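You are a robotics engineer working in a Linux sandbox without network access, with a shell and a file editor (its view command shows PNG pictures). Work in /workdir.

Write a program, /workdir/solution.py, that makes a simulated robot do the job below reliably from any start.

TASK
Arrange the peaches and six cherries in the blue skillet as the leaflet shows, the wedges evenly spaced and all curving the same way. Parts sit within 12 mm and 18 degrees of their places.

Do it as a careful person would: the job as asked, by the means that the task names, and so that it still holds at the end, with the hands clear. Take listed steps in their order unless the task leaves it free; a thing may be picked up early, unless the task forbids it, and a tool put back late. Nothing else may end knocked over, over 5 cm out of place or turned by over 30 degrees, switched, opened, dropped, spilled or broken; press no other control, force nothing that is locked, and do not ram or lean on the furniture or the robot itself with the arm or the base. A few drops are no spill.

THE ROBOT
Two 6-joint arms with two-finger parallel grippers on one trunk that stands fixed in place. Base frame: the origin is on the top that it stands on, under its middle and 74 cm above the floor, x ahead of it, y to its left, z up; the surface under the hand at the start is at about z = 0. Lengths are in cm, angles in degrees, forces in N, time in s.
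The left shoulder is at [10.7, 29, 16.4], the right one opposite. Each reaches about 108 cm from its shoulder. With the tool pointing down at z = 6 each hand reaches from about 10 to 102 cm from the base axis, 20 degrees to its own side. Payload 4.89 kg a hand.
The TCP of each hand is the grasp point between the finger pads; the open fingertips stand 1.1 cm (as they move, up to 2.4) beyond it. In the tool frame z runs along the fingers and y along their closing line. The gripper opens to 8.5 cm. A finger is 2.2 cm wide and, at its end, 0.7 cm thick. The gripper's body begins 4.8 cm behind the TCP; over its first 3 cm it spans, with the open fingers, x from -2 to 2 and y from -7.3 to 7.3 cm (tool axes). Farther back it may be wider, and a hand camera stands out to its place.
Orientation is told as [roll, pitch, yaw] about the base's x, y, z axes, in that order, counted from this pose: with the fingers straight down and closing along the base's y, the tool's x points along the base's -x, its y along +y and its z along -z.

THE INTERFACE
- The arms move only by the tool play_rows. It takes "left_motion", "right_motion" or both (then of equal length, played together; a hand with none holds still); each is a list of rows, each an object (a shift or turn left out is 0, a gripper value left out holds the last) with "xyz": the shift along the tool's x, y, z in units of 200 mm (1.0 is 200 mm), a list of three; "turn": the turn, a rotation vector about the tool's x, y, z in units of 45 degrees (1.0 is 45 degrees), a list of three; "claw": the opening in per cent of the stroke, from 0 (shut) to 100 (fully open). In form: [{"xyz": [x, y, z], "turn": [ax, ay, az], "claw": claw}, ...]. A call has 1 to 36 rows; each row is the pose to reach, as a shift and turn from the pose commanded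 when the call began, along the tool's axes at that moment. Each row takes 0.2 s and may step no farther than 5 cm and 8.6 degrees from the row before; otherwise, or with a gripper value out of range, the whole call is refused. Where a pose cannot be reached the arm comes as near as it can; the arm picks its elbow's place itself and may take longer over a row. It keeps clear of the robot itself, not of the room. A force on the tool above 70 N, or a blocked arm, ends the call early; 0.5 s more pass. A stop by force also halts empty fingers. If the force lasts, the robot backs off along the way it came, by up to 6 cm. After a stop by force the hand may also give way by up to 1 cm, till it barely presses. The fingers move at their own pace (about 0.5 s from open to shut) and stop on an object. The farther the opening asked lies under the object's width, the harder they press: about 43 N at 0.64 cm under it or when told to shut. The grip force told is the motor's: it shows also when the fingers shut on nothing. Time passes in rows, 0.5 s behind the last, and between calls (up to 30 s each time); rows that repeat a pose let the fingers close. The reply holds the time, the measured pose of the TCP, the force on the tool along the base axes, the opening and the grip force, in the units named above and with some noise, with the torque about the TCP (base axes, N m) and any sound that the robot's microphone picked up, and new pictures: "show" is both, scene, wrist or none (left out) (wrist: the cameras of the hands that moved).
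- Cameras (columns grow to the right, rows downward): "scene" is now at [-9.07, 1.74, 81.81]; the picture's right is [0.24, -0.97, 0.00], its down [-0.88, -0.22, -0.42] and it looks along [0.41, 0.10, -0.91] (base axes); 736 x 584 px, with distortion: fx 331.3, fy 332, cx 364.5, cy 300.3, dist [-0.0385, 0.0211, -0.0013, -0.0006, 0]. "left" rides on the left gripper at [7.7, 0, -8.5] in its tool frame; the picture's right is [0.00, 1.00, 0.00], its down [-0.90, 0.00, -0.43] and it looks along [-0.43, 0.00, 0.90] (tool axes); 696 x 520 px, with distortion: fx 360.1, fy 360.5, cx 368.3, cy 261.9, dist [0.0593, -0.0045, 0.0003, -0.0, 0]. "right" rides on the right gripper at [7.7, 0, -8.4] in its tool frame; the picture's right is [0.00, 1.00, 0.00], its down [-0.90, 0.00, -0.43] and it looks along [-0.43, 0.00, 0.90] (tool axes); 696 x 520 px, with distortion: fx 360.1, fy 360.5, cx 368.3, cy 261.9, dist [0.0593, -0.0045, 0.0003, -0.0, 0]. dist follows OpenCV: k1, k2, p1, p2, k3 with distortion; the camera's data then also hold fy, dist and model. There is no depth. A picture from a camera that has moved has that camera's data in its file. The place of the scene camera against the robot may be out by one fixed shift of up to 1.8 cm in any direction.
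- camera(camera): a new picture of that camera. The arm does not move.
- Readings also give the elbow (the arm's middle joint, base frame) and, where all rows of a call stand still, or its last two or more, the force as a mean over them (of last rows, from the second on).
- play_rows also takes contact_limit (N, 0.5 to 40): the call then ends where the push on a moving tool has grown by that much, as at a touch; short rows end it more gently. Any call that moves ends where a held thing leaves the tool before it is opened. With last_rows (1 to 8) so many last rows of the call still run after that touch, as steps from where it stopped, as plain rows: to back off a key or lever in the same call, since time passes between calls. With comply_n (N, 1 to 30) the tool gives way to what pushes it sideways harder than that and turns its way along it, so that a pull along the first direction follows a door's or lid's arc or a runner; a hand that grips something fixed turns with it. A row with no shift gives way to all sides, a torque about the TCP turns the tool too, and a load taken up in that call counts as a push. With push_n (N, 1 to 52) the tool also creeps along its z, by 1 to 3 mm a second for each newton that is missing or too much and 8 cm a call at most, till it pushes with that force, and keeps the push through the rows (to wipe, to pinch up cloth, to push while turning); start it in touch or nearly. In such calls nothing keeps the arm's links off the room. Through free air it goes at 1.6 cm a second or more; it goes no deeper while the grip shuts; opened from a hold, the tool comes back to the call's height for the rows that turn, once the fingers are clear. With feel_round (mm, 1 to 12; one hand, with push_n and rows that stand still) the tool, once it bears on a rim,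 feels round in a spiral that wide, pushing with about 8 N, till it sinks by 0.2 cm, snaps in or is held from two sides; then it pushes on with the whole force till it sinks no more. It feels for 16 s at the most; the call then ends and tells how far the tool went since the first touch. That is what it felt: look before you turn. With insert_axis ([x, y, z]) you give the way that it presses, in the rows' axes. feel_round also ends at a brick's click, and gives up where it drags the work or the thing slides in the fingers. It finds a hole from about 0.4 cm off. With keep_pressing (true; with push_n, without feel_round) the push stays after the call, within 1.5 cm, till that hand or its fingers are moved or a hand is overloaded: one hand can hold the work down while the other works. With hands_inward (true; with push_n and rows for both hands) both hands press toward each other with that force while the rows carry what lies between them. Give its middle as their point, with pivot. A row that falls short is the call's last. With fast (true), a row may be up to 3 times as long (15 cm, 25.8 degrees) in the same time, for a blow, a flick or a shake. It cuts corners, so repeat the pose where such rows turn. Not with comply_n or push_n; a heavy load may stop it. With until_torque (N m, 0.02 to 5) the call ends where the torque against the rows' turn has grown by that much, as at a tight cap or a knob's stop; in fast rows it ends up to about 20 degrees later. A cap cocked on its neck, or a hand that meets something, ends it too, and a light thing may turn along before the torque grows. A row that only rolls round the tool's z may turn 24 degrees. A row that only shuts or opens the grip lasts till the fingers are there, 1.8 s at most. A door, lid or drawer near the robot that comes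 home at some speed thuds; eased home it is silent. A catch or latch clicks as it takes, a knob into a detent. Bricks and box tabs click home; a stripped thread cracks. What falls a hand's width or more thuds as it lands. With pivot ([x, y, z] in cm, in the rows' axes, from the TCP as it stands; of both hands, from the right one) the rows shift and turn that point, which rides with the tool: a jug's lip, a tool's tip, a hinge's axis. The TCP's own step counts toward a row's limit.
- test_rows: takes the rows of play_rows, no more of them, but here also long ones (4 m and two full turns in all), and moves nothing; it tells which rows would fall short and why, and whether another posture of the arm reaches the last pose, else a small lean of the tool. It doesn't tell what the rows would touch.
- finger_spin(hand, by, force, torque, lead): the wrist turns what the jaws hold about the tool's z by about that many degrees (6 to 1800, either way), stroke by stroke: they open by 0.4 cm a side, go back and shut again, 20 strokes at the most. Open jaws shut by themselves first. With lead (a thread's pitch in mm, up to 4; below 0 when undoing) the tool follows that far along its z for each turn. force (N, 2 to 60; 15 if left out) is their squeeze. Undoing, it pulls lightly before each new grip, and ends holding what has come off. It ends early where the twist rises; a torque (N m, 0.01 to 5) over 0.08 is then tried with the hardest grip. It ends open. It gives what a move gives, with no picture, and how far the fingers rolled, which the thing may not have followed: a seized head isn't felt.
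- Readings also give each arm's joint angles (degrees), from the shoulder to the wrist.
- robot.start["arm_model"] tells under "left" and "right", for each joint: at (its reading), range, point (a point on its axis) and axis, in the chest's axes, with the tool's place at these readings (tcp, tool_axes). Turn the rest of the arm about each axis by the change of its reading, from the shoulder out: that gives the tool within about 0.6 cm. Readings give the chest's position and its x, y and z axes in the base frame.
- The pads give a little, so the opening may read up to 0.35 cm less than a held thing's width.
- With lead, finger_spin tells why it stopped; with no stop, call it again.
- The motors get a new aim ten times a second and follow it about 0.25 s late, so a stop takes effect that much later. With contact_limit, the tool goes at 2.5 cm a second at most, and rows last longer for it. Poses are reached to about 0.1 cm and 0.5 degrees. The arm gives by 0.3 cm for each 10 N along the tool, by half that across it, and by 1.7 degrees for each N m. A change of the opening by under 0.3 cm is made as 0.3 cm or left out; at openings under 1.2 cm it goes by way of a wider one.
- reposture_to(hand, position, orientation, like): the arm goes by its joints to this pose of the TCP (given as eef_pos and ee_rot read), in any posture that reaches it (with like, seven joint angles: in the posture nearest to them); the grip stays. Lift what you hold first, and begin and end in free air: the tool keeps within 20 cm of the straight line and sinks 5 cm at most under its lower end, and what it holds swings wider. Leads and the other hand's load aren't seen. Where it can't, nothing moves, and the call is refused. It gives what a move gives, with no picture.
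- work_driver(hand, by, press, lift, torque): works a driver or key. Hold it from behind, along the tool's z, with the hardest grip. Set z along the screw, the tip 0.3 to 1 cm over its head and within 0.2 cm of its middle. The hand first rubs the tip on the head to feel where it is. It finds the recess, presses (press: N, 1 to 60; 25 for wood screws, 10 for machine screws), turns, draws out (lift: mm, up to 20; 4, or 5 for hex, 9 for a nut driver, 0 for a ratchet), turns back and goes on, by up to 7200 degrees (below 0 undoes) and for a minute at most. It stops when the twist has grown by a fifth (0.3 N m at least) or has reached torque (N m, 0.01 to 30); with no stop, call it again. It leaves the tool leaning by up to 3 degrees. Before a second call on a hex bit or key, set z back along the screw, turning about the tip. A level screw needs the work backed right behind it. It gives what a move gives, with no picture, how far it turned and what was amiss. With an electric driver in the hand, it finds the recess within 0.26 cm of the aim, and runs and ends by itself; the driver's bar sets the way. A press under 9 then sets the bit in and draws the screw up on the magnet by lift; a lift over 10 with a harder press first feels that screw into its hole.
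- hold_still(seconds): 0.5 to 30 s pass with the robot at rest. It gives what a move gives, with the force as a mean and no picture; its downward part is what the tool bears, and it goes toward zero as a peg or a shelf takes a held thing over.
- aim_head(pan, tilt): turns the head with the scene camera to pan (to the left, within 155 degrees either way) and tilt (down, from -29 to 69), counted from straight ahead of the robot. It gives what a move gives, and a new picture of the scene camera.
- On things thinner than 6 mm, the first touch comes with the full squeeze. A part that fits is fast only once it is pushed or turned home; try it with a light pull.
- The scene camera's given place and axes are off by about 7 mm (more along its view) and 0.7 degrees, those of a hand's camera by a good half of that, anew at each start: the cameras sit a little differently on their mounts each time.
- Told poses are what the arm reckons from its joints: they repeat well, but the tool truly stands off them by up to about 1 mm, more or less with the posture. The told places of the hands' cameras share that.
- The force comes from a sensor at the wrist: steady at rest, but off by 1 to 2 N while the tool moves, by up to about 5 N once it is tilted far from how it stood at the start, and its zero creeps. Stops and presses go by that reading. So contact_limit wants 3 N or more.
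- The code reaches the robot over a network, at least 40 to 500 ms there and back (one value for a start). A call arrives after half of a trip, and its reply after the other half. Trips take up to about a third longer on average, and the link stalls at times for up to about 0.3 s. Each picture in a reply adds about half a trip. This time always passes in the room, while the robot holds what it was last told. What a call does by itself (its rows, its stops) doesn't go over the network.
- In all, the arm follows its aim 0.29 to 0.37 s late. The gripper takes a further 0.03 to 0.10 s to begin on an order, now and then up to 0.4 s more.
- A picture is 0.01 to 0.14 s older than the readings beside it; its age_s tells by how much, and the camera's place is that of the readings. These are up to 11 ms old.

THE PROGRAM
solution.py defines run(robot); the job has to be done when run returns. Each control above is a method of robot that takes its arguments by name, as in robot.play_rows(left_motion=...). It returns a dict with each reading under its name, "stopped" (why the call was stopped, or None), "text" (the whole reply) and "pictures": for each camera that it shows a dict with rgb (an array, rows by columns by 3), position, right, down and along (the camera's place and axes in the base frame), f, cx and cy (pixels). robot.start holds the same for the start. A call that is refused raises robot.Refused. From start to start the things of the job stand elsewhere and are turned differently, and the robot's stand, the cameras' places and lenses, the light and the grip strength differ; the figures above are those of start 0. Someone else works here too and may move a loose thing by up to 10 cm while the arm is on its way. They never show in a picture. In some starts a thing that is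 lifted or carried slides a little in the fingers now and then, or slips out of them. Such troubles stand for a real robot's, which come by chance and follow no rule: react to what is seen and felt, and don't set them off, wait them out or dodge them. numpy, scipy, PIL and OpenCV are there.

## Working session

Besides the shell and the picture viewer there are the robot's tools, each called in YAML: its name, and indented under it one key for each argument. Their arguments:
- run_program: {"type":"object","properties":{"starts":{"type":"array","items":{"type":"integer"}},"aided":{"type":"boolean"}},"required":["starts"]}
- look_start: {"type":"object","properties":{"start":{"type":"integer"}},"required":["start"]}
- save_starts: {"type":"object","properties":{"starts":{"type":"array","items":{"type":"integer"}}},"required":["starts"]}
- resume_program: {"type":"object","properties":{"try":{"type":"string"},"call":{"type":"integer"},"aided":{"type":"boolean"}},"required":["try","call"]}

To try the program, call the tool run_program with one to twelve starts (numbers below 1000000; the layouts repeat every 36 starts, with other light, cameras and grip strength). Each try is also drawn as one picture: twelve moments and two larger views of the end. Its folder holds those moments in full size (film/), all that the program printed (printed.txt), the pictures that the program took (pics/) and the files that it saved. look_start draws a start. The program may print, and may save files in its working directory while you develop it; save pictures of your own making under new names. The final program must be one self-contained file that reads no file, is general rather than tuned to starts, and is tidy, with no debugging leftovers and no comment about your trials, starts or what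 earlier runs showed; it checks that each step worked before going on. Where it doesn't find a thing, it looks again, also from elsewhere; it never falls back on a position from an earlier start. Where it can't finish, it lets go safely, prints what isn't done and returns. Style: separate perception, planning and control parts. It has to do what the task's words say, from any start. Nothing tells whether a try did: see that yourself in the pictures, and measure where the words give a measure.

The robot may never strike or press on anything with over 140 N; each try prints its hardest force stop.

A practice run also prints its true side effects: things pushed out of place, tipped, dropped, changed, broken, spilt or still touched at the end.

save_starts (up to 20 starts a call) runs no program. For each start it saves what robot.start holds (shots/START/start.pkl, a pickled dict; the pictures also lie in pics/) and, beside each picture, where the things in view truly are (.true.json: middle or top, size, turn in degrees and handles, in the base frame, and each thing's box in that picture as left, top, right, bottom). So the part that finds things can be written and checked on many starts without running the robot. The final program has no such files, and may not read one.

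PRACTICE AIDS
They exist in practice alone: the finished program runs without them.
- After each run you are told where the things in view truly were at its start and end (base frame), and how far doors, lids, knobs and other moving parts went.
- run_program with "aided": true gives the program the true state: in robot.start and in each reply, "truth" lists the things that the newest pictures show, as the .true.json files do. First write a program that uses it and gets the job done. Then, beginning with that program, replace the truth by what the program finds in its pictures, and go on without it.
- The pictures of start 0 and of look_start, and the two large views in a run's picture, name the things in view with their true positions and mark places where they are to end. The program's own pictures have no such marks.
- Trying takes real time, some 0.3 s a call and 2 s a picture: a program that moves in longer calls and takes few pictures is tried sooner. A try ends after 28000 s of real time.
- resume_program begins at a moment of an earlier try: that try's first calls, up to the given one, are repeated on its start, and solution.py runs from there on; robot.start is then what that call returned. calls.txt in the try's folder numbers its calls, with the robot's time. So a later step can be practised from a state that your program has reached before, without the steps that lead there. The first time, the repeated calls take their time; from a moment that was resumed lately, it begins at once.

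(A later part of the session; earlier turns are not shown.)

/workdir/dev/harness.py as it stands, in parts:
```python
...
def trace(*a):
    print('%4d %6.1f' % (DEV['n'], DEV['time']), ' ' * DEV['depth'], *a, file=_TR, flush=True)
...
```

run_program:
  starts: [2,19,34,33,21,35]
  aided: true

```text
start 2: the program ran to its end; ended at 1646 s after 1321 calls; force stops 12, the hardest at 98 N; side effects: pw wedge broken; picture: runs/041_start2/film.png
truly, at the start (base frame, cm): peach wedge middle [25.0, 37.8, 1.1], turned -5.0 degrees; peach wedge middle [24.1, 32.3, 1.1], turned -16.0 degrees; peach wedge middle [23.2, 26.9, 1.1], turned -6.0 degrees; peach wedge middle [22.2, 21.5, 1.1], turned -9.0 degrees; peach wedge middle [35.0, 41.6, 1.1], turned -15.0 degrees; peach wedge middle [34.1, 36.2, 1.1], turned -4.0 degrees; peach wedge middle [33.2, 30.8, 1.1], turned -12.0 degrees; peach wedge middle [32.2, 25.3, 1.1], turned -12.0 degrees; peach wedge middle [31.3, 19.9, 1.1], turned -4.0 degrees; peach half middle [34.6, -24.1, 1.7], turned -62.0 degrees; candied cherry middle [35.4, -30.7, 1.3], turned -62.0 degrees; candied cherry middle [37.4, -34.6, 1.3], turned -12.0 degrees; candied cherry middle [39.5, -38.5, 1.3], turned 38.0 degrees; candied cherry middle [39.6, -28.5, 1.3], turned 88.0 degrees; candied cherry middle [41.7, -32.4, 1.3], turned 138.0 degrees; candied cherry middle [43.8, -36.2, 1.3], turned -172.0 degrees
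truly, at the end (base frame, cm): peach wedge middle [24.9, 34.6, 1.0], turned -20.0 degrees; peach wedge middle [28.3, -6.7, 1.5], turned -150.0 degrees; peach wedge middle [23.9, 32.4, 1.1], turned -15.0 degrees; peach wedge middle [27.3, -2.0, 1.5], turned 174.0 degrees; peach wedge middle [38.4, 4.3, 1.5], turned 66.0 degrees; peach wedge middle [31.5, -10.0, 1.5], turned -114.0 degrees; peach wedge middle [41.6, 0.8, 1.5], turned 30.0 degrees; peach wedge middle [42.5, -3.8, 1.5], turned -6.0 degrees; peach wedge middle [36.0, -10.7, 1.5], turned -76.0 degrees; peach wedge middle [38.8, -10.7, 1.5], turned -60.0 degrees; peach half middle [35.1, -3.7, 2.0], turned -31.0 degrees; candied cherry middle [35.4, -30.7, 1.3], turned -62.0 degrees; candied cherry middle [37.4, -34.6, 1.3], turned -12.0 degrees; candied cherry middle [39.5, -38.5, 1.3], turned 38.0 degrees; candied cherry middle [39.6, -28.5, 1.3], turned 88.0 degrees; candied cherry middle [41.7, -32.4, 1.3], turned 138.0 degrees
er the stop); the commanded pose is now the measured one.
Trouble: stopped in row 27 (left hand): the force on the tool passed its limit at 87 N (the readings are from after the stop); the commanded pose is now the measured one.
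Trouble: stopped in row 26 (left hand): the force on the tool passed its limit at 88 N (the readings are from after the stop); the commanded pose is now the measured one.
Trouble: stopped in row 25 (left hand): the force on the tool passed its limit at 70 N (the readings are from after the stop); the commanded pose is now the measured one.
Trouble: stopped in row 26 (left hand): the force on the tool passed its limit at 89 N (the readings are from after the stop); the commanded pose is now the measured one.
Trouble: stopped in row 27 (left hand): the force on the tool passed its limit at 98 N (the readings are from after the stop); the commanded pose is now the measured one.
Trouble: stopped in row 27 (left hand): the force on the tool passed its limit at 97 N (the readings are from after the stop); the commanded pose is now the measured one.
Trouble: stopped in row 26 (left hand): the force on the tool passed its limit at 86 N (the readings are from after the stop); the commanded pose is now the measured one.
Trouble: stopped in row 26 (left hand): the force on the tool passed its limit at 97 N (the readings are from after the stop); the commanded pose is now the measured one.
Trouble: stopped in row 26 (left hand): the force on the tool passed its limit at 88 N (the readings are from after the stop); the commanded pose is now the measured one.
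Trouble: stopped in row 26 (left hand): the force on the tool passed its limit at 88 N (the readings are from after the stop); the commanded pose is now the measured one.
Trouble: stopped in row 24 (right hand): the force on the tool passed its limit at 70 N (the readings are from after the stop); the commanded pose is now the measured one.
Trouble: the peach wedge does not lie as it should.
Trouble: the jaws did not get the peach half.
Trouble: the peach half does not lie as it should.
Trouble: the peach half does not lie as it should.
Trouble: the peach half does not lie as it should.
Trouble: the peach half does not lie as it should.
Trouble: the peach half does not lie as it should.
Trouble: the peach half does not lie as it should.
Not done: 4 of 10 places for a peach wedge are not filled; 6 of 6 places for a cherry are not filled.
skillet [34.92 -2.85] -41.9 real 2349 cpu 157 drops 0

start 19: the program ran to its end; ended at 2154 s after 1685 calls; force stops 2, the hardest at 108 N; side effects: pw wedge broken; picture: runs/041_start19/film.png
truly, at the start (base frame, cm): peach wedge middle [26.9, 53.6, 1.1], turned -20.0 degrees; peach wedge middle [25.0, 48.4, 1.1], turned -16.0 degrees; peach wedge middle [23.1, 43.3, 1.1], turned -26.0 degrees; peach wedge middle [21.2, 38.1, 1.1], turned -17.0 degrees; peach wedge middle [19.3, 33.0, 1.1], turned -19.0 degrees; peach wedge middle [35.5, 50.4, 1.1], turned -26.0 degrees; peach wedge middle [33.6, 45.2, 1.1], turned -15.0 degrees; peach wedge middle [31.7, 40.1, 1.1], turned -23.0 degrees; peach wedge middle [29.8, 34.9, 1.1], turned -23.0 degrees; peach wedge middle [27.9, 29.8, 1.1], turned -15.0 degrees; peach half middle [18.3, -14.7, 1.7], turned -95.0 degrees; candied cherry middle [15.3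, -20.6, 1.3], turned -95.0 degrees; candied cherry middle [14.9, -25.0, 1.3], turned -45.0 degrees; candied cherry middle [14.5, -29.4, 1.3], turned 5.0 degrees; candied cherry middle [20.1, -21.1, 1.3], turned 55.0 degrees; candied cherry middle [19.7, -25.5, 1.3], turned 105.0 degrees
truly, at the end (base frame, cm): peach wedge middle [28.0, 3.3, 1.5], turned -150.0 degrees; peach wedge middle [38.3, 14.2, 1.5], turned 66.0 degrees; peach wedge middle [40.5, 1.7, 1.5], turned 139.0 degrees; peach wedge middle [36.2, -0.7, 1.5], turned -77.0 degrees; peach wedge middle [29.3, 12.3, 1.5], turned -42.0 degrees; peach wedge middle [33.5, 14.7, 1.5], turned 102.0 degrees; peach wedge middle [26.8, 7.9, 1.5], turned 172.0 degrees; peach wedge middle [42.4, 6.0, 1.5], turned -6.0 degrees; peach wedge middle [41.7, 10.8, 1.5], turned 30.0 degrees; peach wedge middle [31.5, -0.1, 1.5], turned -114.0 degrees; peach half middle [34.9, 6.8, 2.1], turned -95.0 degrees; candied cherry middle [29.5, 16.1, 1.7], turned -45.0 degrees; candied cherry middle [34.9, 6.9, 3.1], turned -68.0 degrees; candied cherry middle [33.7, -3.2, 1.7], turned 48.0 degrees; candied cherry middle [41.6, 14.8, 1.7], turned 56.0 degrees; candied cherry middle [44.2, 2.8, 1.7], turned 41.0 degrees
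Trouble: a finger met something at the peach wedge.
Trouble: the peach wedge slipped out of the jaws.
Trouble: the fingertip met something on its way down.
Trouble: the peach wedge slipped out of the jaws.
Trouble: a finger met something at the peach wedge.
Trouble: the peach wedge slipped out of the jaws.
Trouble: a finger met something at the peach wedge.
Trouble: a finger met something at the peach wedge.
Trouble: the jaws did not get the peach wedge.
Trouble: a finger met something at the peach wedge.
Trouble: a finger met something at the peach wedge.
Trouble: a finger met something at the peach wedge.
Trouble: a finger met something at the peach wedge.
Trouble: a finger met something at the peach wedge.
Trouble: the fingertip met something on its way down.
Trouble: a finger met something at the peach wedge.
Trouble: the peach wedge slipped out of the jaws.
Trouble: the jaws did not get the peach wedge.
solution.py:1176: RuntimeWarning: divide by zero encountered in scalar divide
  swing *= 1 - 360 / np.linalg.norm(swing)
solution.py:1176: RuntimeWarning: invalid value encountered in multiply
  swing *= 1 - 360 / np.linalg.norm(swing)
Trouble: the left hand finds no place to look from.
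Trouble: the jaws did not get the peach wedge.
Trouble: the left hand finds no place to look from.
The fruit lies as the leaflet shows.
skillet [34.73  7.01] -42.1 real 3251 cpu 133 drops 0

start 34: the program ran to its end; ended at 2246 s after 2068 calls; force stops 0; side effects: pw wedge broken; picture: runs/041_start34/film.png
truly, at the start (base frame, cm): peach wedge middle [20.0, 34.2, 1.1], turned 11.0 degrees; peach wedge middle [21.0, 28.8, 1.1], turned 15.0 degrees; peach wedge middle [22.0, 23.4, 1.1], turned 5.0 degrees; peach wedge middle [23.0, 18.0, 1.1], turned 14.0 degrees; peach wedge middle [24.0, 12.5, 1.1], turned 12.0 degrees; peach wedge middle [29.0, 35.9, 1.1], turned 5.0 degrees; peach wedge middle [30.1, 30.4, 1.1], turned 16.0 degrees; peach wedge middle [31.1, 25.0, 1.1], turned 8.0 degrees; peach wedge middle [32.1, 19.6, 1.1], turned 8.0 degrees; peach wedge middle [33.1, 14.2, 1.1], turned 16.0 degrees; peach half middle [21.9, -29.4, 1.7], turned -86.0 degrees; candied cherry middle [19.9, -35.7, 1.3], turned -86.0 degrees; candied cherry middle [24.6, -35.4, 1.3], turned 64.0 degrees; candied cherry middle [24.9, -39.8, 1.3], turned 114.0 degrees; candied cherry middle [25.2, -44.2, 1.3], turned 164.0 degrees; peach cake leaflet middle [59.9, 14.6, 13.3], turned -89.0 degrees
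truly, at the end (base frame, cm): peach wedge middle [26.9, -7.1, 1.5], turned 174.0 degrees; peach wedge middle [38.2, -0.8, 1.5], turned 66.0 degrees; peach wedge middle [28.1, -11.7, 1.5], turned -150.0 degrees; peach wedge middle [24.7, 13.9, 1.1], turned 3.0 degrees; peach wedge middle [24.9, 11.5, 1.1], turned -2.0 degrees; peach wedge middle [42.6, -9.1, 1.5], turned 0.0 degrees; peach wedge middle [41.7, -4.2, 1.5], turned 30.0 degrees; peach wedge middle [31.3, -15.1, 1.5], turned -114.0 degrees; peach wedge middle [36.3, -15.8, 1.5], turned -78.0 degrees; peach wedge middle [40.1, -13.7, 1.4], turned -38.0 degrees; peach half middle [34.9, -8.1, 2.1], turned -74.0 degrees; candied cherry middle [24.7, -35.4, 1.3], turned 63.0 degrees; candied cherry middle [24.9, -39.8, 1.3], turned 113.0 degrees; candied cherry middle [25.2, -44.2, 1.3], turned 163.0 degrees; garnish dish middle [22.3, -36.2, 0.6], turned -87.0 degrees; marzipan peach middle [28.4, 75.5, 2.9], turned -90.0 degrees
Trouble: the right hand finds no place to look from.
Trouble: the right hand finds no place to look from.
Trouble: the right hand finds no place to look from.
Trouble: the right hand finds no place to look from.
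Trouble: a finger met something at the peach wedge.
Trouble: a finger met something at the peach wedge.
Trouble: a finger met something at the peach wedge.
Trouble: a finger met something at the peach wedge.
Trouble: the fingertip met something on its way down.
Trouble: the fingertip met something on its way down.
Trouble: a finger met something at the peach wedge.
Trouble: the jaws did not get the peach wedge.
Trouble: the jaws did not get the peach wedge.
Trouble: the fingertip met something on its way down.
Trouble: the jaws did not get the peach wedge.
Trouble: the jaws did not get the peach wedge.
Trouble: the jaws did not get the peach wedge.
Trouble: the jaws did not get the peach wedge.
Trouble: a finger met something at the peach wedge.
Trouble: the jaws did not get the peach wedge.
Trouble: the jaws did not get the peach wedge.
Trouble: the jaws did not get the peach wedge.
Trouble: the jaws did not get the peach wedge.
Trouble: the peach wedge slipped out of the jaws.
Trouble: a finger met something at the peach wedge.
Trouble: the jaws did not get the peach wedge.
Trouble: the jaws did not get the peach wedge.
Trouble: the peach wedge does not lie as it should.
Trouble: the fingertip met something on its way down.
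Trouble: the jaws did not get the peach wedge.
Trouble: the peach wedge does not lie as it should.
Not done: 2 of 10 places for a peach wedge are not filled; 6 of 6 places for a cherry are not filled.
skillet [34.79 -8.14] -42.2 real 3318 cpu 179 drops 0

start 33: the program ran to its end; ended at 2173 s after 1612 calls; force stops 1, the hardest at 70 N; side effects: none; picture: runs/041_start33/film.png
truly, at the start (base frame, cm): peach wedge middle [21.0, 36.8, 1.1], turned 21.0 degrees; peach wedge middle [23.0, 31.7, 1.1], turned 25.0 degrees; peach wedge middle [24.9, 26.5, 1.1], turned 15.0 degrees; peach wedge middle [26.8, 21.4, 1.1], turned 24.0 degrees; peach wedge middle [28.8, 16.2, 1.1], turned 22.0 degrees; peach wedge middle [29.6, 40.1, 1.1], turned 15.0 degrees; peach wedge middle [31.6, 34.9, 1.1], turned 26.0 degrees; peach wedge middle [33.5, 29.8, 1.1], turned 18.0 degrees; peach wedge middle [35.4, 24.6, 1.1], turned 18.0 degrees; peach wedge middle [37.4, 19.5, 1.1], turned 26.0 degrees; peach half middle [26.2, -31.7, 1.7], turned -63.0 degrees; candied cherry middle [26.9, -38.3, 1.3], turned -63.0 degrees; candied cherry middle [28.8, -42.3, 1.3], turned -13.0 degrees; candied cherry middle [30.8, -46.2, 1.3], turned 37.0 degrees; candied cherry middle [31.2, -36.2, 1.3], turned 87.0 degrees; candied cherry middle [33.1, -40.1, 1.3], turned 137.0 degrees
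truly, at the end (base frame, cm): peach wedge middle [27.3, 38.7, 1.1], turned -20.0 degrees; peach wedge middle [24.2, -2.6, 1.5], turned 139.0 degrees; peach wedge middle [36.7, -4.2, 1.5], turned 30.0 degrees; peach wedge middle [33.1, -0.9, 1.5], turned 66.0 degrees; peach wedge middle [22.1, -7.0, 1.5], turned 175.0 degrees; peach wedge middle [26.6, -15.1, 1.5], turned -113.0 degrees; peach wedge middle [23.1, -11.9, 1.5], turned -150.0 degrees; peach wedge middle [37.5, -9.0, 1.5], turned -6.0 degrees; peach wedge middle [31.2, -15.8, 1.5], turned -78.0 degrees; peach wedge middle [35.5, -13.5, 1.5], turned -42.0 degrees; peach half middle [29.8, -7.8, 2.1], turned -35.0 degrees; candied cherry middle [26.9, -38.3, 1.3], turned -63.0 degrees; candied cherry middle [28.8, -42.3, 1.3], turned -13.0 degrees; candied cherry middle [30.8, -46.2, 1.3], turned 37.0 degrees; candied cherry middle [31.2, -36.2, 1.3], turned 87.0 degrees; candied cherry middle [33.1, -40.1, 1.3], turned 137.0 degrees
Trouble: the fingertip met something on its way down.
Trouble: stopped in row 9 (left hand): the force on the tool passed its limit at 70 N (the readings are from after the stop); the commanded pose is now the measured one.
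Trouble: the fingertip met something on its way down.
Trouble: the fingertip met something on its way down.
Trouble: the fingertip met something on its way down.
Trouble: the fingertip met something on its way down.
Trouble: the fingertip met something on its way down.
Trouble: the fingertip met something on its way down.
Trouble: the fingertip met something on its way down.
Trouble: the fingertip met something on its way down.
Trouble: the fingertip met something on its way down.
Trouble: the fingertip met something on its way down.
Trouble: the peach wedge does not lie as it should.
Trouble: the peach wedge slipped out of the jaws.
Trouble: the fingertip met something on its way down.
Trouble: the fingertip met something on its way down.
Trouble: the fingertip met something on its way down.
Trouble: the peach wedge does not lie as it should.
Trouble: the fingertip met something on its way down.
Trouble: the fingertip met something on its way down.
Trouble: the fingertip met something on its way down.
Trouble: the jaws did not get the peach wedge.
Trouble: stopped in row 1 (left hand): the arm was blocked (arm near the robot's body); the commanded pose is now the measured one.
Trouble: the jaws did not get the peach wedge.
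Trouble: the jaws did not get the peach wedge.
Trouble: the fingertip met something on its way down.
Trouble: the fingertip met something on its way down.
Trouble: the jaws did not get the peach wedge.
Trouble: the jaws did not get the peach wedge.
Trouble: the jaws did not get the peach wedge.
Trouble: the jaws did not get the peach wedge.
Not done: 1 of 10 places for a peach wedge are not filled; 6 of 6 places for a cherry are not filled.
skillet [29.87 -7.96] -41.7 real 3282 cpu 180 drops 0

start 21: the program ran to its end; ended at 1810 s after 1574 calls; force stops 0; side effects: none; picture: runs/041_start21/film.png
truly, at the start (base frame, cm): peach wedge middle [22.0, 36.6, 1.1], turned 11.0 degrees; peach wedge middle [22.6, 31.1, 1.1], turned 1.0 degrees; peach wedge middle [23.2, 25.6, 1.1], turned 10.0 degrees; peach wedge middle [23.9, 20.2, 1.1], turned 8.0 degrees; peach wedge middle [30.5, 43.1, 1.1], turned 1.0 degrees; peach wedge middle [31.1, 37.6, 1.1], turned 12.0 degrees; peach wedge middle [31.8, 32.2, 1.1], turned 4.0 degrees; peach wedge middle [32.4, 26.7, 1.1], turned 4.0 degrees; peach wedge middle [33.0, 21.2, 1.1], turned 12.0 degrees; peach half middle [23.7, -24.5, 1.7], turned -58.0 degrees; candied cherry middle [24.9, -31.0, 1.3], turned -58.0 degrees; candied cherry middle [27.2, -34.8, 1.3], turned -8.0 degrees; candied cherry middle [29.5, -38.5, 1.3], turned 42.0 degrees; candied cherry middle [29.0, -28.5, 1.3], turned 92.0 degrees; candied cherry middle [31.3, -32.2, 1.3], turned 142.0 degrees; candied cherry middle [33.6, -36.0, 1.3], turned -168.0 degrees
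truly, at the end (base frame, cm): peach wedge middle [24.3, 2.2, 1.5], turned 138.0 degrees; peach wedge middle [33.1, 3.9, 1.5], turned 66.0 degrees; peach wedge middle [36.7, 0.7, 1.5], turned 30.0 degrees; peach wedge middle [23.2, -6.8, 1.5], turned -150.0 degrees; peach wedge middle [37.7, -4.0, 1.5], turned -6.0 degrees; peach wedge middle [26.6, -10.1, 1.5], turned -114.0 degrees; peach wedge middle [33.2, 11.8, 0.6], turned 22.0 degrees; peach wedge middle [22.1, -1.9, 1.5], turned 174.0 degrees; peach wedge middle [35.6, -8.4, 1.5], turned -42.0 degrees; peach wedge middle [31.3, -10.8, 1.5], turned -75.0 degrees; peach half middle [30.0, -2.9, 2.1], turned -46.0 degrees; candied cherry middle [24.9, -31.0, 1.3], turned -58.0 degrees; candied cherry middle [27.2, -34.8, 1.3], turned -8.0 degrees; candied cherry middle [29.5, -38.5, 1.3], turned 42.0 degrees; candied cherry middle [29.0, -28.5, 1.3], turned 92.0 degrees; candied cherry middle [31.3, -32.2, 1.3], turned 142.0 degrees
Trouble: the peach wedge slipped out of the jaws.
Trouble: the peach wedge slipped out of the jaws.
Trouble: the peach wedge slipped out of the jaws.
Trouble: the jaws did not get the peach wedge.
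Trouble: the jaws did not get the peach wedge.
Trouble: the jaws did not get the peach wedge.
Trouble: the jaws did not get the peach wedge.
Trouble: a finger met something at the peach wedge.
Trouble: the jaws did not get the peach wedge.
Trouble: a finger met something at the peach wedge.
Trouble: the fingertip met something on its way down.
Trouble: the fingertip met something on its way down.
Trouble: a finger met something at the peach wedge.
Trouble: the peach wedge slipped out of the jaws.
Trouble: the fingertip met something on its way down.
Trouble: the peach wedge does not lie as it should.
Trouble: the jaws did not get the peach wedge.
Trouble: the jaws did not get the peach wedge.
Trouble: a finger met something at the peach wedge.
Trouble: a finger met something at the peach wedge.
Trouble: the jaws did not get the peach wedge.
Trouble: the jaws did not get the peach wedge.
Trouble: the jaws did not get the peach wedge.
Trouble: the jaws did not get the peach wedge.
Trouble: the jaws did not get the peach wedge.
Trouble: the jaws did not get the peach wedge.
Trouble: the jaws did not get the peach wedge.
Trouble: a finger met something at the peach wedge.
Trouble: a finger met something at the peach wedge.
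Trouble: a finger met something at the peach wedge.
Trouble: a finger met something at the peach wedge.
Not done: 1 of 10 places for a peach wedge are not filled; 6 of 6 places for a cherry are not filled.
skillet [29.91 -3.01] -41.9 real 2798 cpu 163 drops 0

start 35: the program ran to its end; ended at 2115 s after 2120 calls; force stops 6, the hardest at 95 N; side effects: none; picture: runs/041_start35/film.png
truly, at the start (base frame, cm): peach wedge middle [23.4, 40.8, 1.1], turned -6.0 degrees; peach wedge middle [22.8, 35.4, 1.1], turned -1.0 degrees; peach wedge middle [22.3, 29.9, 1.1], turned -12.0 degrees; peach wedge middle [21.7, 24.4, 1.1], turned -2.0 degrees; peach wedge middle [21.2, 18.9, 1.1], turned -4.0 degrees; peach wedge middle [32.5, 39.9, 1.1], turned -11.0 degrees; peach wedge middle [32.0, 34.5, 1.1], turned 0.0 degrees; peach wedge middle [31.4, 29.0, 1.1], turned -8.0 degrees; peach wedge middle [30.9, 23.5, 1.1], turned -8.0 degrees; peach wedge middle [30.4, 18.0, 1.1], turned 0.0 degrees; peach half middle [35.9, -30.9, 1.7], turned -114.0 degrees; candied cherry middle [31.1, -35.6, 1.3], turned -114.0 degrees; candied cherry middle [29.4, -39.6, 1.3], turned -64.0 degrees; candied cherry middle [27.6, -43.6, 1.3], turned -14.0 degrees; candied cherry middle [35.5, -37.5, 1.3], turned 36.0 degrees; candied cherry middle [33.8, -41.6, 1.3], turned 86.0 degrees
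truly, at the end (base frame, cm): peach wedge middle [38.1, 4.2, 1.5], turned 66.0 degrees; peach wedge middle [27.3, -1.9, 1.5], turned 173.0 degrees; peach wedge middle [22.3, 29.9, 1.1], turned -12.0 degrees; peach wedge middle [22.5, 27.2, 1.1], turned -4.0 degrees; peach wedge middle [28.1, -6.6, 1.5], turned -150.0 degrees; peach wedge middle [41.7, 0.7, 1.5], turned 30.0 degrees; peach wedge middle [31.4, -10.1, 1.5], turned -114.0 degrees; peach wedge middle [42.6, -4.1, 1.5], turned -7.0 degrees; peach wedge middle [36.2, -10.8, 1.5], turned -78.0 degrees; peach wedge middle [40.4, -8.5, 1.5], turned -43.0 degrees; peach half middle [34.8, -2.0, 2.0], turned -84.0 degrees; candied cherry middle [31.1, -35.6, 1.3], turned -114.0 degrees; candied cherry middle [29.4, -39.6, 1.3], turned -64.0 degrees; candied cherry middle [27.6, -43.6, 1.3], turned -14.0 degrees; candied cherry middle [35.5, -37.5, 1.3], turned 36.0 degrees; candied cherry middle [33.8, -41.6, 1.3], turned 86.0 degrees
Trouble: the fingertip met something on its way down.
Trouble: a finger met something at the peach wedge.
Trouble: a finger met something at the peach wedge.
Trouble: the fingertip met something on its way down.
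Trouble: the peach wedge slipped out of the jaws.
Trouble: the peach wedge slipped out of the jaws.
Trouble: a finger met something at the peach wedge.
Trouble: a finger met something at the peach wedge.
Trouble: the peach wedge slipped out of the jaws.
Trouble: the peach wedge slipped out of the jaws.
Trouble: a finger met something at the peach wedge.
Trouble: a finger met something at the peach wedge.
Trouble: a finger met something at the peach wedge.
Trouble: a finger met something at the peach wedge.
Trouble: a finger met something at the peach wedge.
Trouble: a finger met something at the peach wedge.
Trouble: stopped in row 11 (right hand): the force on the tool passed its limit at 95 N (the readings are from after the stop); the commanded pose is now the measured one.
Trouble: stopped in row 17 (right hand): the force on the tool passed its limit at 84 N (the readings are from after the stop); the commanded pose is now the measured one.
Trouble: stopped in row 16 (right hand): the force on the tool passed its limit at 70 N (the readings are from after the stop); the commanded pose is now the measured one.
Trouble: stopped in row 17 (right hand): the force on the tool passed its limit at 70 N (the readings are from after the stop); the commanded pose is now the measured one.
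Trouble: stopped in row 17 (right hand): the force on the tool passed its limit at 70 N (the readings are from after the stop); the commanded pose is now the measured one.
Trouble: the peach wedge does not lie as it should.
Trouble: a finger met something at the peach wedge.
Trouble: stopped in row 1 (left hand): the force on the tool passed its limit at 88 N (the readings are from after the stop); the commanded pose is now the measured one.
Trouble: a peach wedge is missing.
Trouble: a peach wedge is missing.
Trouble: a peach wedge is missing.
Not done: 1 of 1 places for a peach half are not filled; 2 of 10 places for a peach wedge are not filled; 6 of 6 places for a cherry are not filled.
skillet [34.75 -2.99] -42.2 real 3209 cpu 219 drops 0
```

```bash
cd /workdir && cat > tmp/tr.sh <<'EOF'
#!/bin/bash
# usage: tr.sh run from to  : condensed trace
awk -v a=${2:-0} -v b=${3:-99999} '$1>=a && $1<=b' /workdir/runs/$1/trace.txt | grep -v -E '^ *[0-9]+ +[0-9.]+ +(\. |\? |seen .*(err 0\.[0-2]. -?[0-3] tilt (25|0) |None$)|count|measure_|look_over|take_stock|look_again|advance|bring|take |put |stroke|-> False|fetch|free )' | awk '{ $2=""; print }' | uniq -f1 | cut -c1-170
EOF
chmod +x tmp/tr.sh; tmp/tr.sh 041_start21 60 700 | head -120
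```

```text
65  -> half[ 23.7 -24.5 0.5]/0 err 0.01 0 tilt 0 z 1.7
69  deliver right Hold(spin=0, tilt=0, toward=0, cost=0.0) 0 0
77  -> half[29.98 -2.84 0.9 ]/59 err 0.06 0 tilt 0 z 2.1
85  seen wedge[23.93 20.58 0.5 ]/7 err 0.38 -1 tilt 25 z 1.1
93  -> wedge[33.06 21.22 0.5 ]/13 err 0.06 1 tilt 25 z 1.1
100  TROUBLE the peach wedge slipped out of the jaws
122  -> wedge[33.1 20.81 0.5 ]/13 err 0.01 -0 tilt 25 z 1.1
129  deliver left Hold(spin=0, tilt=26, toward=90, cost=0.0) 1 9
137  -> wedge[ 31.35 -10.89 0.9 ]/-75 err 0.10 0 tilt 25 z 1.5
142  -> wedge[32.44 26.65 0.5 ]/4 err 0.07 0 tilt 25 z 1.1
149  deliver left Hold(spin=0, tilt=26, toward=90, cost=0.0) 1 0
157  -> wedge[35.65 -8.42 0.9 ]/-42 err 0.05 0 tilt 25 z 1.5
164  -> wedge[31.8 32.1 0.5]/4 err 0.10 0 tilt 25 z 1.1
171  deliver left Hold(spin=0, tilt=26, toward=90, cost=0.0) 1 8
174  TROUBLE the peach wedge slipped out of the jaws
196  -> wedge[20.08 -2.86 0.9 ]/-99 err 0.09 0 tilt 25 z 1.5
203  deliver left Hold(spin=0, tilt=26, toward=90, cost=0.0) 1 6
211  -> wedge[21.87 -1.81 0.9 ]/172 err 0.24 -2 tilt 25 z 1.5
218  -> wedge[31.09 37.61 0.5 ]/13 err 0.02 1 tilt 25 z 1.1
225  deliver left Hold(spin=180, tilt=26, toward=90, cost=0.3) 1 8
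228  TROUBLE the peach wedge slipped out of the jaws
245  seen wedge[33.26 14.21 0. ]/34 err 0.16 -4 tilt 25 z 0.6
252  -> wedge[30.52 43.04 0.5 ]/1 err 0.07 0 tilt 25 z 1.1
259  deliver left Hold(spin=0, tilt=26, toward=90, cost=0.0) 1 8
267  -> wedge[ 26.45 -10.21 0.9 ]/-114 err 0.18 0 tilt 25 z 1.5
269  push left wedge[23.94 20.16 0.5 ]/7 S[[21.42 17.85 0.63] tilt 0 len 4.0 -> wedge[26.01 22.24 0.5 ]/-25]
272  -> wedge[23.92 20.29 0.5 ]/7 err 0.09 -1 tilt 25 z 1.1
277  -> wedge[25. 23.65 0.5 ]/9 err 0.15 -2 tilt 25 z 1.1
279  push left wedge[25. 23.65 0.5 ]/9 S[[28.37 25.05 0.63] tilt 0 len 4.0 -> wedge[22.79 21.92 0.5 ]/-27]
282  -> wedge[24.97 23.51 0.5 ]/11 err 0.03 0 tilt 25 z 1.1
286  -> wedge[22.93 22.25 0.5 ]/-28 err 0.06 1 tilt 25 z 1.1
291  -> wedge[22.87 22.28 0.5 ]/-28 err 0.09 1 tilt 25 z 1.1
298  TROUBLE the jaws did not get the peach wedge
320  -> wedge[22.75 21.99 0.5 ]/-29 err 0.05 -0 tilt 25 z 1.1
327  deliver left Hold(spin=180, tilt=26, toward=90, cost=0.3) 1 1
336  -> wedge[37.4 -4.03 0.9 ]/-6 err 0.30 0 tilt 25 z 1.5
338  push left wedge[23.24 25.88 0.5 ]/11 S[[20.84 23.44 1. ] tilt 18 len 4.0 -> wedge[25.17 28.08 0.5 ]/-21]
341  -> wedge[23.21 26. 0.5 ]/11 err 0.10 1 tilt 25 z 1.1
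346  -> wedge[23.97 28.45 0.5 ]/7 err 0.06 -0 tilt 25 z 1.1
348  push left wedge[23.97 28.45 0.5 ]/7 S[[27.37 29.74 1.02] tilt 18 len 4.0 -> wedge[21.69 26.8 0.5 ]/-29]
351  -> wedge[23.97 28.45 0.5 ]/8 err 0.06 1 tilt 25 z 1.1
355  -> wedge[21.61 27.1 0.5 ]/-20 err 0.01 -0 tilt 25 z 1.1
357  push left wedge[21.61 27.1 0.5 ]/-20 S[[17.16 27.38 1.25] tilt 35 len 3.0 -> wedge[24.52 27.14 0.5 ]/-29]
360  -> wedge[21.63 27.15 0.5 ]/-19 err 0.06 1 tilt 25 z 1.1
365  -> wedge[21.92 27.26 0.5 ]/-21 err 0.20 0 tilt 25 z 1.1
367  push left wedge[21.92 27.26 0.5 ]/-21 S[[17.91 27.81 1.37] tilt 35 len 3.0 -> wedge[24.83 27.27 0.5 ]/-29]
371  -> wedge[21.7 27.2 0.5]/-19 err 0.14 2 tilt 25 z 1.1
375  -> wedge[23.75 26.62 0.5 ]/-16 err 0.06 0 tilt 25 z 1.1
377  push left wedge[23.75 26.62 0.5 ]/-16 S[[19.94 26.68 0.97] tilt 18 len 3.0 -> wedge[26.65 26.89 0.5 ]/-24]
380  -> wedge[23.89 26.65 0.5 ]/-17 err 0.10 -1 tilt 25 z 1.1
385  -> wedge[25.04 26.91 0.5 ]/-18 err 0.18 -2 tilt 25 z 1.1
390  -> wedge[24.95 26.81 0.5 ]/-16 err 0.05 -0 tilt 25 z 1.1
397  TROUBLE the jaws did not get the peach wedge
417  seen wedge[33.25 14.22 0. ]/34 err 0.15 -4 tilt 25 z 0.6
419  push left wedge[24.86 26.63 0.5 ]/-14 S[[21.05 26.58 0.97] tilt 18 len 3.0 -> wedge[27.75 26.97 0.5 ]/-23]
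422  -> wedge[24.87 26.69 0.5 ]/-16 err 0.11 -1 tilt 25 z 1.1
427  -> wedge[26.09 26.95 0.5 ]/-18 err 0.19 -3 tilt 25 z 1.1
432  -> wedge[25.81 26.9 0.5 ]/-14 err 0.09 1 tilt 25 z 1.1
439  TROUBLE the jaws did not get the peach wedge
461  -> wedge[25.81 26.61 0.5 ]/-14 err 0.02 -0 tilt 25 z 1.1
468  TROUBLE the jaws did not get the peach wedge
487  push left wedge[25.8 26.28 0.5 ]/-14 S[[22.7 24.45 0.95] tilt 18 len 1.0 -> wedge[26.14 26.82 0.5 ]/-24]
490  -> wedge[25.8 26.28 0.5 ]/-14 err 0.10 1 tilt 25 z 1.1
494  -> wedge[26.14 26.82 0.5 ]/-24 err 0.41 -9 tilt 25 z 1.1
501  -> wedge[25.88 26.64 0.5 ]/-15 err 0.09 -0 tilt 25 z 1.1
502  TROUBLE a finger met something at the peach wedge
521  push left wedge[25.89 26.64 0.5 ]/-14 S[[22.08 26.6 0.96] tilt 18 len 2.0 -> wedge[27.82 26.9 0.5 ]/-20]
524  -> wedge[25.9 26.7 0.5]/-16 err 0.14 -1 tilt 25 z 1.1
528  -> wedge[28.1 27.29 0.5 ]/-9 err 0.22 -3 tilt 25 z 1.1
533  -> wedge[27.89 27.19 0.5 ]/-6 err 0.01 -0 tilt 25 z 1.1
540  TROUBLE the jaws did not get the peach wedge
559  push left wedge[27.94 26.9 0.5 ]/-5 S[[25.74 24.55 0.63] tilt 0 len 1.0 -> wedge[28.2 27.49 0.5 ]/-15]
562  -> wedge[27.94 26.9 0.5 ]/-5 err 0.04 1 tilt 25 z 1.1
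566  -> wedge[28.01 27.2 0.5 ]/-8 err 0.11 -0 tilt 25 z 1.1
571  -> wedge[27.95 27.21 0.5 ]/-8 err 0.05 -0 tilt 25 z 1.1
578  deliver left Hold(spin=180, tilt=26, toward=90, cost=0.3) 1 7
586  -> wedge[23.26 -6.84 0.9 ]/-150 err 0.08 0 tilt 25 z 1.5
588  push left wedge[22.76 31.05 0.5 ]/1 S[[19.71 28.46 0.9 ] tilt 18 len 4.0 -> wedge[25.04 32.9 0.5 ]/-31]
591  -> wedge[22.76 31.05 0.5 ]/1 err 0.07 0 tilt 25 z 1.1
596  -> wedge[25.04 32.9 0.5 ]/-31 err 1.45 -27 tilt 25 z 1.1
603  -> wedge[23.58 32.63 0.5 ]/-3 err 0.08 1 tilt 25 z 1.1
605  push left wedge[23.58 32.63 0.5 ]/-3 S[[19.86 31.81 0.97] tilt 18 len 3.0 -> wedge[26.34 33.55 0.5 ]/-11]
609  -> wedge[23.65 32.75 0.5 ]/-3 err 0.07 1 tilt 25 z 1.1
613  -> wedge[26.55 34.1 0.5 ]/8 err 0.11 -0 tilt 25 z 1.1
615  push left wedge[26.55 34.1 0.5 ]/8 S[[23.84 31.15 0.93] tilt 18 len 2.0 -> wedge[27.64 35.28 0.5 ]/-6]
618  -> wedge[26.55 34.1 0.5 ]/8 err 0.11 -0 tilt 25 z 1.1
622  -> wedge[27.64 35.28 0.5 ]/-6 err 0.67 -8 tilt 25 z 1.1
629  -> wedge[26.95 35.08 0.5 ]/3 err 0.05 1 tilt 25 z 1.1
630  TROUBLE a finger met something at the peach wedge
649  push left wedge[27.14 35.11 0.5 ]/2 S[[26.89 37.64 0.95] tilt 18 len 3.0 -> wedge[28.7 32.63 0.5 ]/-8]
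652  -> wedge[27.08 35.1 0.5 ]/2 err 0.08 -0 tilt 25 z 1.1
656  -> wedge[27.66 33.1 0.5 ]/-16 err 0.06 -1 tilt 25 z 1.1
661  -> wedge[27.63 32.98 0.5 ]/-16 err 0.12 -1 tilt 25 z 1.1
668  deliver left Hold(spin=0, tilt=26, toward=90, cost=0.0) 1 2
676  -> wedge[36.73 0.64 0.9 ]/30 err 0.06 0 tilt 25 z 1.5
678  push left wedge[22.16 36.56 0.5 ]/9 S[[19.75 33.78 0.98] tilt 18 len 4.0 -> wedge[24.16 38.7 0.5 ]/-23]
681  -> wedge[22.1 36.55 0.5 ]/11 err 0.05 0 tilt 25 z 1.1
686  -> wedge[22.5 37.39 0.5 ]/7 err 0.01 0 tilt 25 z 1.1
692  push left wedge[22.5 37.39 0.5 ]/7 S[[20.01 34.68 0.96] tilt 18 len 4.0 -> wedge[24.56 39.48 0.5 ]/-25]
695  -> wedge[22.5 37.39 0.5 ]/7 err 0.01 0 tilt 25 z 1.1
700  -> wedge[23. 38.81 0.5 ]/5 err 0.10 2 tilt 25 z 1.1
```

```bash
cd /workdir && raw(){ awk -v a=$2 -v b=$3 '$1>=a && $1<=b' runs/$1/trace.txt | cut -c1-190 | sed 's/   */ /g'; }; raw 041_start21 92 100; raw 041_start21 122 129; raw 041_start21 290 298;  raw 041_start21 390 397; raw 041_start21 432 439; raw 041_start21 461 468;  raw 041_start21 499 502; raw 041_start21 533 540
```

```text
 92 96.5 . l 11 [32.74 22.46 11.01] gap 3.01 grip 0.1 F [-0.3 -0.6 -0.9] 
 92 96.5 look_again left wedge[33.06 21.22 0.5 ]/13
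 93 96.5 -> wedge[33.06 21.22 0.5 ]/13 err 0.06 1 tilt 25 z 1.1
 93 96.5 take [wedge[33.06 21.22 0.5 ]/13 s0 t26 c0.0]
 94 100.3 . l 8 [32.77 22.46 3.96] gap 3.01 grip 0.1 F [-0.1 -0.3 -0.3] 
 95 102.5 . l 11 [32.77 22.48 3.49] gap 3.01 grip 0.1 F [-0.4 -0.4 -0.8] 
 96 103.4 . l 1 [32.76 22.48 3.58] gap 3.01 grip 0.0 F [ 0. -0.1 -0.8] 
 97 104.8 . l 1 [32.76 22.48 3.58] gap 2.27 grip 0.0 F [ 0.2 -0.5 -0.7] 
 98 105.8 . l 2 [32.77 22.48 3.58] gap 1.89 grip 0.1 F [-0.5 -0.7 -0.6] 
 99 106.7 . l 1 [32.76 22.52 3.6 ] gap 1.44 grip 5.7 F [-0.8 0. 0.5] 
 100 107.8 . l 5 [32.75 22.52 5.64] gap 1.15 grip 0.0 F [-0.3 -0.5 -1.4] stopped in row 3 (left hand): the held thing left the tool; the commanded pose is now the 
 100 107.8 TROUBLE the peach wedge slipped out of the jaws
 100 107.8 TROUBLE the peach wedge slipped out of the jaws
 100 107.8 TROUBLE the peach wedge slipped out of the jaws
 100 107.8 TROUBLE the peach wedge slipped out of the jaws
 100 107.8 take_stock
 122 125.1 -> wedge[33.1 20.81 0.5 ]/13 err 0.01 -0 tilt 25 z 1.1
 122 125.1 take [wedge[33.1 20.81 0.5 ]/13 s0 t26 c0.0]
 123 128.9 . l 8 [32.8 22.06 3.97] gap 3.04 grip 0.0 F [-0.1 -0.3 -0.2] 
 124 130.9 . l 11 [32.82 22.11 3.48] gap 3.04 grip 0.1 F [-0.1 -0.3 -0.5] stopped in row 7 (left hand): the force on the tool changed by as much as was asked; the c 
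 125 131.8 . l 1 [32.81 22.07 3.61] gap 3.04 grip 0.1 F [-0.5 -0.7 -0.7] 
 126 133.2 . l 1 [32.81 22.07 3.48] gap 2.34 grip 0.0 F [-0.1 -0.7 -1.2] 
 127 134.4 . l 2 [32.81 22.06 3.37] gap 1.93 grip 0.1 F [-0.3 -1. -0.9] 
 128 135.5 . l 1 [32.81 22.06 3.4 ] gap 1.50 grip 8.8 F [-0.4 -0.5 -0.3] 
 129 137.1 . l 5 [32.75 22.1 11. ] gap 1.50 grip 9.6 F [-0.4 -0.9 -1.2] 
 129 137.1 deliver left Hold(spin=0, tilt=26, toward=90, cost=0.0) 1 9
 290 340.2 . l 22 [23.63 23.42 10.92] gap 3.01 grip 0.0 F [-0.3 -0.5 -0.5] 
 290 340.2 look_again left wedge[22.93 22.25 0.5 ]/-28
 291 340.2 -> wedge[22.87 22.28 0.5 ]/-28 err 0.09 1 tilt 25 z 1.1
 291 340.2 take [wedge[22.87 22.28 0.5 ]/-28 s180 t26 c2.8]
 292 344.4 . l 8 [23.57 23.42 4. ] gap 3.01 grip 0.0 F [ 0.1 -0.5 0.1] stopped in row 8 (left hand): the force on the tool changed by as much as was asked; the c 
 293 345.6 . l 12 [23.59 23.43 3.96] gap 3.01 grip 0.1 F [ 0.1 -0.5 -0.2] stopped in row 3 (left hand): the force on the tool changed by as much as was asked; the c 
 294 346.4 . l 1 [23.46 23.4 4.07] gap 3.01 grip 0.0 F [ 0.1 -0.6 -0.3] 
 295 347.2 . l 1 [23.44 23.52 3.99] gap 2.27 grip 0.1 F [ 0.1 -0.1 0. ] 
 296 348.3 . l 2 [23.46 23.52 3.88] gap 1.89 grip 0.1 F [-0.2 -0.2 0.3] 
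 297 349.3 . l 1 [23.46 23.52 3.87] gap 1.29 grip 0.1 F [-0.2 -0.6 0.1] 
 298 350.4 . l 1 [23.45 23.4 3.82] gap 3.01 grip 0.0 F [ 0. -0.5 -0.1] 
 298 350.4 TROUBLE the jaws did not get the peach wedge
 298 350.4 TROUBLE the jaws did not get the peach wedge
 298 350.4 TROUBLE the jaws did not get the peach wedge
 298 350.4 TROUBLE the jaws did not get the peach wedge
 298 350.4 take_stock
 390 482.6 -> wedge[24.95 26.81 0.5 ]/-16 err 0.05 -0 tilt 25 z 1.1
 390 482.6 take [wedge[24.95 26.81 0.5 ]/-16 s180 t26 c1.8]
 391 486.4 . l 8 [25.32 28.06 4.05] gap 3.01 grip 0.1 F [-0.4 -0.7 -0.5] 
 392 487.9 . l 11 [25.31 28.05 4.05] gap 3.01 grip 0.1 F [-0.2 -0.4 -0.1] 
 393 488.7 . l 1 [25.28 28.07 4.18] gap 3.01 grip 0.1 F [-0.2 -0.9 -0.5] 
 394 490.1 . l 1 [25.27 28.07 4.18] gap 2.27 grip 0.2 F [ 0. -0.8 -0.8] 
 395 491.2 . l 2 [25.27 28.07 4.18] gap 1.89 grip 0.1 F [-0.1 -0.5 -0.5] 
 396 492.2 . l 1 [25.27 28.07 4.18] gap 1.29 grip 0.2 F [-0.3 -0.9 -0.3] 
 397 493.6 . l 1 [25.27 28.07 4.18] gap 3.01 grip 0.1 F [ 0.2 -0.7 -0.5] 
 397 493.6 TROUBLE the jaws did not get the peach wedge
 397 493.6 TROUBLE the jaws did not get the peach wedge
 397 493.6 TROUBLE the jaws did not get the peach wedge
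 397 493.6 TROUBLE the jaws did not get the peach wedge
 397 493.6 take_stock
 432 527.4 -> wedge[25.81 26.9 0.5 ]/-14 err 0.09 1 tilt 25 z 1.1
 432 527.4 take [wedge[25.81 26.9 0.5 ]/-14 s180 t26 c1.4]
 433 531.3 . l 8 [26.13 28.19 3.97] gap 3.01 grip 0.0 F [ 0. -0.8 -0.9] 
 434 532.7 . l 11 [26.13 28.19 3.97] gap 3.01 grip 0.1 F [-0.2 -0.3 -0.9] 
 435 533.5 . l 1 [26.12 28.19 4.06] gap 3.01 grip 0.1 F [-0.4 -0.2 -0.8] 
 436 535.0 . l 1 [26.12 28.19 4.06] gap 2.27 grip 0.0 F [-0.5 -0.5 -0.7] 
 437 536.0 . l 2 [26.12 28.2 3.96] gap 1.89 grip 0.1 F [ 0. -0.5 -0.4] 
 438 537.2 . l 1 [26.11 28.19 3.98] gap 1.29 grip 0.1 F [-0.3 -0.5 -0.3] 
 439 538.3 . l 1 [26.11 28.19 3.98] gap 3.01 grip 0.1 F [-0.2 -0.3 -0.2] 
 439 538.3 TROUBLE the jaws did not get the peach wedge
 439 538.3 TROUBLE the jaws did not get the peach wedge
 439 538.3 TROUBLE the jaws did not get the peach wedge
 439 538.3 TROUBLE the jaws did not get the peach wedge
 439 538.3 take_stock
 461 561.6 -> wedge[25.81 26.61 0.5 ]/-14 err 0.02 -0 tilt 25 z 1.1
 461 561.6 take [wedge[25.81 26.61 0.5 ]/-14 s180 t26 c1.3]
 462 565.5 . l 8 [26.1 27.89 4.16] gap 3.04 grip 0.0 F [-0.3 -1.2 -0.9] 
 463 567.3 . l 11 [26.12 27.87 3.92] gap 3.04 grip 0.1 F [-0.4 -0.5 -0.8] 
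 464 568.2 . l 1 [26.11 27.89 4.02] gap 3.04 grip 0.1 F [-0.3 -0.6 -0.9] 
 465 569.6 . l 1 [26.11 27.89 3.91] gap 2.34 grip 0.0 F [-0.3 -0.9 -0.6] 
 466 570.8 . l 2 [26.12 27.89 3.83] gap 1.96 grip 0.0 F [-0.3 -0.6 -0.6] 
 467 571.9 . l 1 [26.13 27.93 3.83] gap 1.33 grip 1.0 F [-0.5 -0.3 0.5] 
 468 572.9 . l 1 [26.14 27.93 3.82] gap 3.01 grip 0.2 F [-0.4 -0.6 -0.6] 
 468 572.9 TROUBLE the jaws did not get the peach wedge
 468 572.9 TROUBLE the jaws did not get the peach wedge
 468 572.9 TROUBLE the jaws did not get the peach wedge
 468 572.9 TROUBLE the jaws did not get the peach wedge
 468 572.9 take_stock
 500 609.2 . l 18 [26.66 27.98 10.97] gap 3.01 grip 0.0 F [-0.8 -0.7 -0.7] 
 500 609.2 look_again left wedge[26.14 26.82 0.5 ]/-24
 501 609.2 -> wedge[25.88 26.64 0.5 ]/-15 err 0.09 -0 tilt 25 z 1.1
 501 609.2 take [wedge[25.88 26.64 0.5 ]/-15 s0 t26 c0.6]
 502 610.4 . l 9 [26.45 27.98 10.42] gap 3.01 grip 0.0 F [-0.4 -0.3 -0.1] 
 502 610.4 TROUBLE a finger met something at the peach wedge
 502 610.4 TROUBLE a finger met something at the peach wedge
 502 610.4 TROUBLE a finger met something at the peach wedge
 502 610.4 TROUBLE a finger met something at the peach wedge
 502 610.4 take_stock
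 533 642.7 -> wedge[27.89 27.19 0.5 ]/-6 err 0.01 -0 tilt 25 z 1.1
 533 642.7 take [wedge[27.89 27.19 0.5 ]/-6 s180 t26 c0.0]
 534 646.5 . l 8 [28.03 28.48 4.05] gap 3.01 grip 0.1 F [-0.5 -0.7 -0.5] 
 535 648.0 . l 11 [28.02 28.47 4.06] gap 3.01 grip 0.0 F [-0.5 -0.8 -0.3] 
 536 648.8 . l 1 [28.02 28.49 4.14] gap 3.01 grip 0.1 F [-0.5 -0.7 -0.9] 
 537 650.2 . l 1 [28.02 28.47 4.05] gap 2.27 grip 0.0 F [-0.6 -0.8 -0.5] 
 538 651.8 . l 2 [28.02 28.47 4.05] gap 1.89 grip 0.0 F [-0.5 -0.7 -0.4] 
 539 652.7 . l 1 [28.02 28.47 4.05] gap 1.29 grip 0.0 F [-0.3 -0.8 -0.4] 
 540 654.1 . l 1 [28.02 28.47 4.05] gap 3.01 grip 0.0 F [-0.4 -0.7 -0.3] 
 540 654.1 TROUBLE the jaws did not get the peach wedge
 540 654.1 TROUBLE the jaws did not get the peach wedge
 540 654.1 TROUBLE the jaws did not get the peach wedge
 540 654.1 TROUBLE the jaws did not get the peach wedge
 540 654.1 take_stock
```

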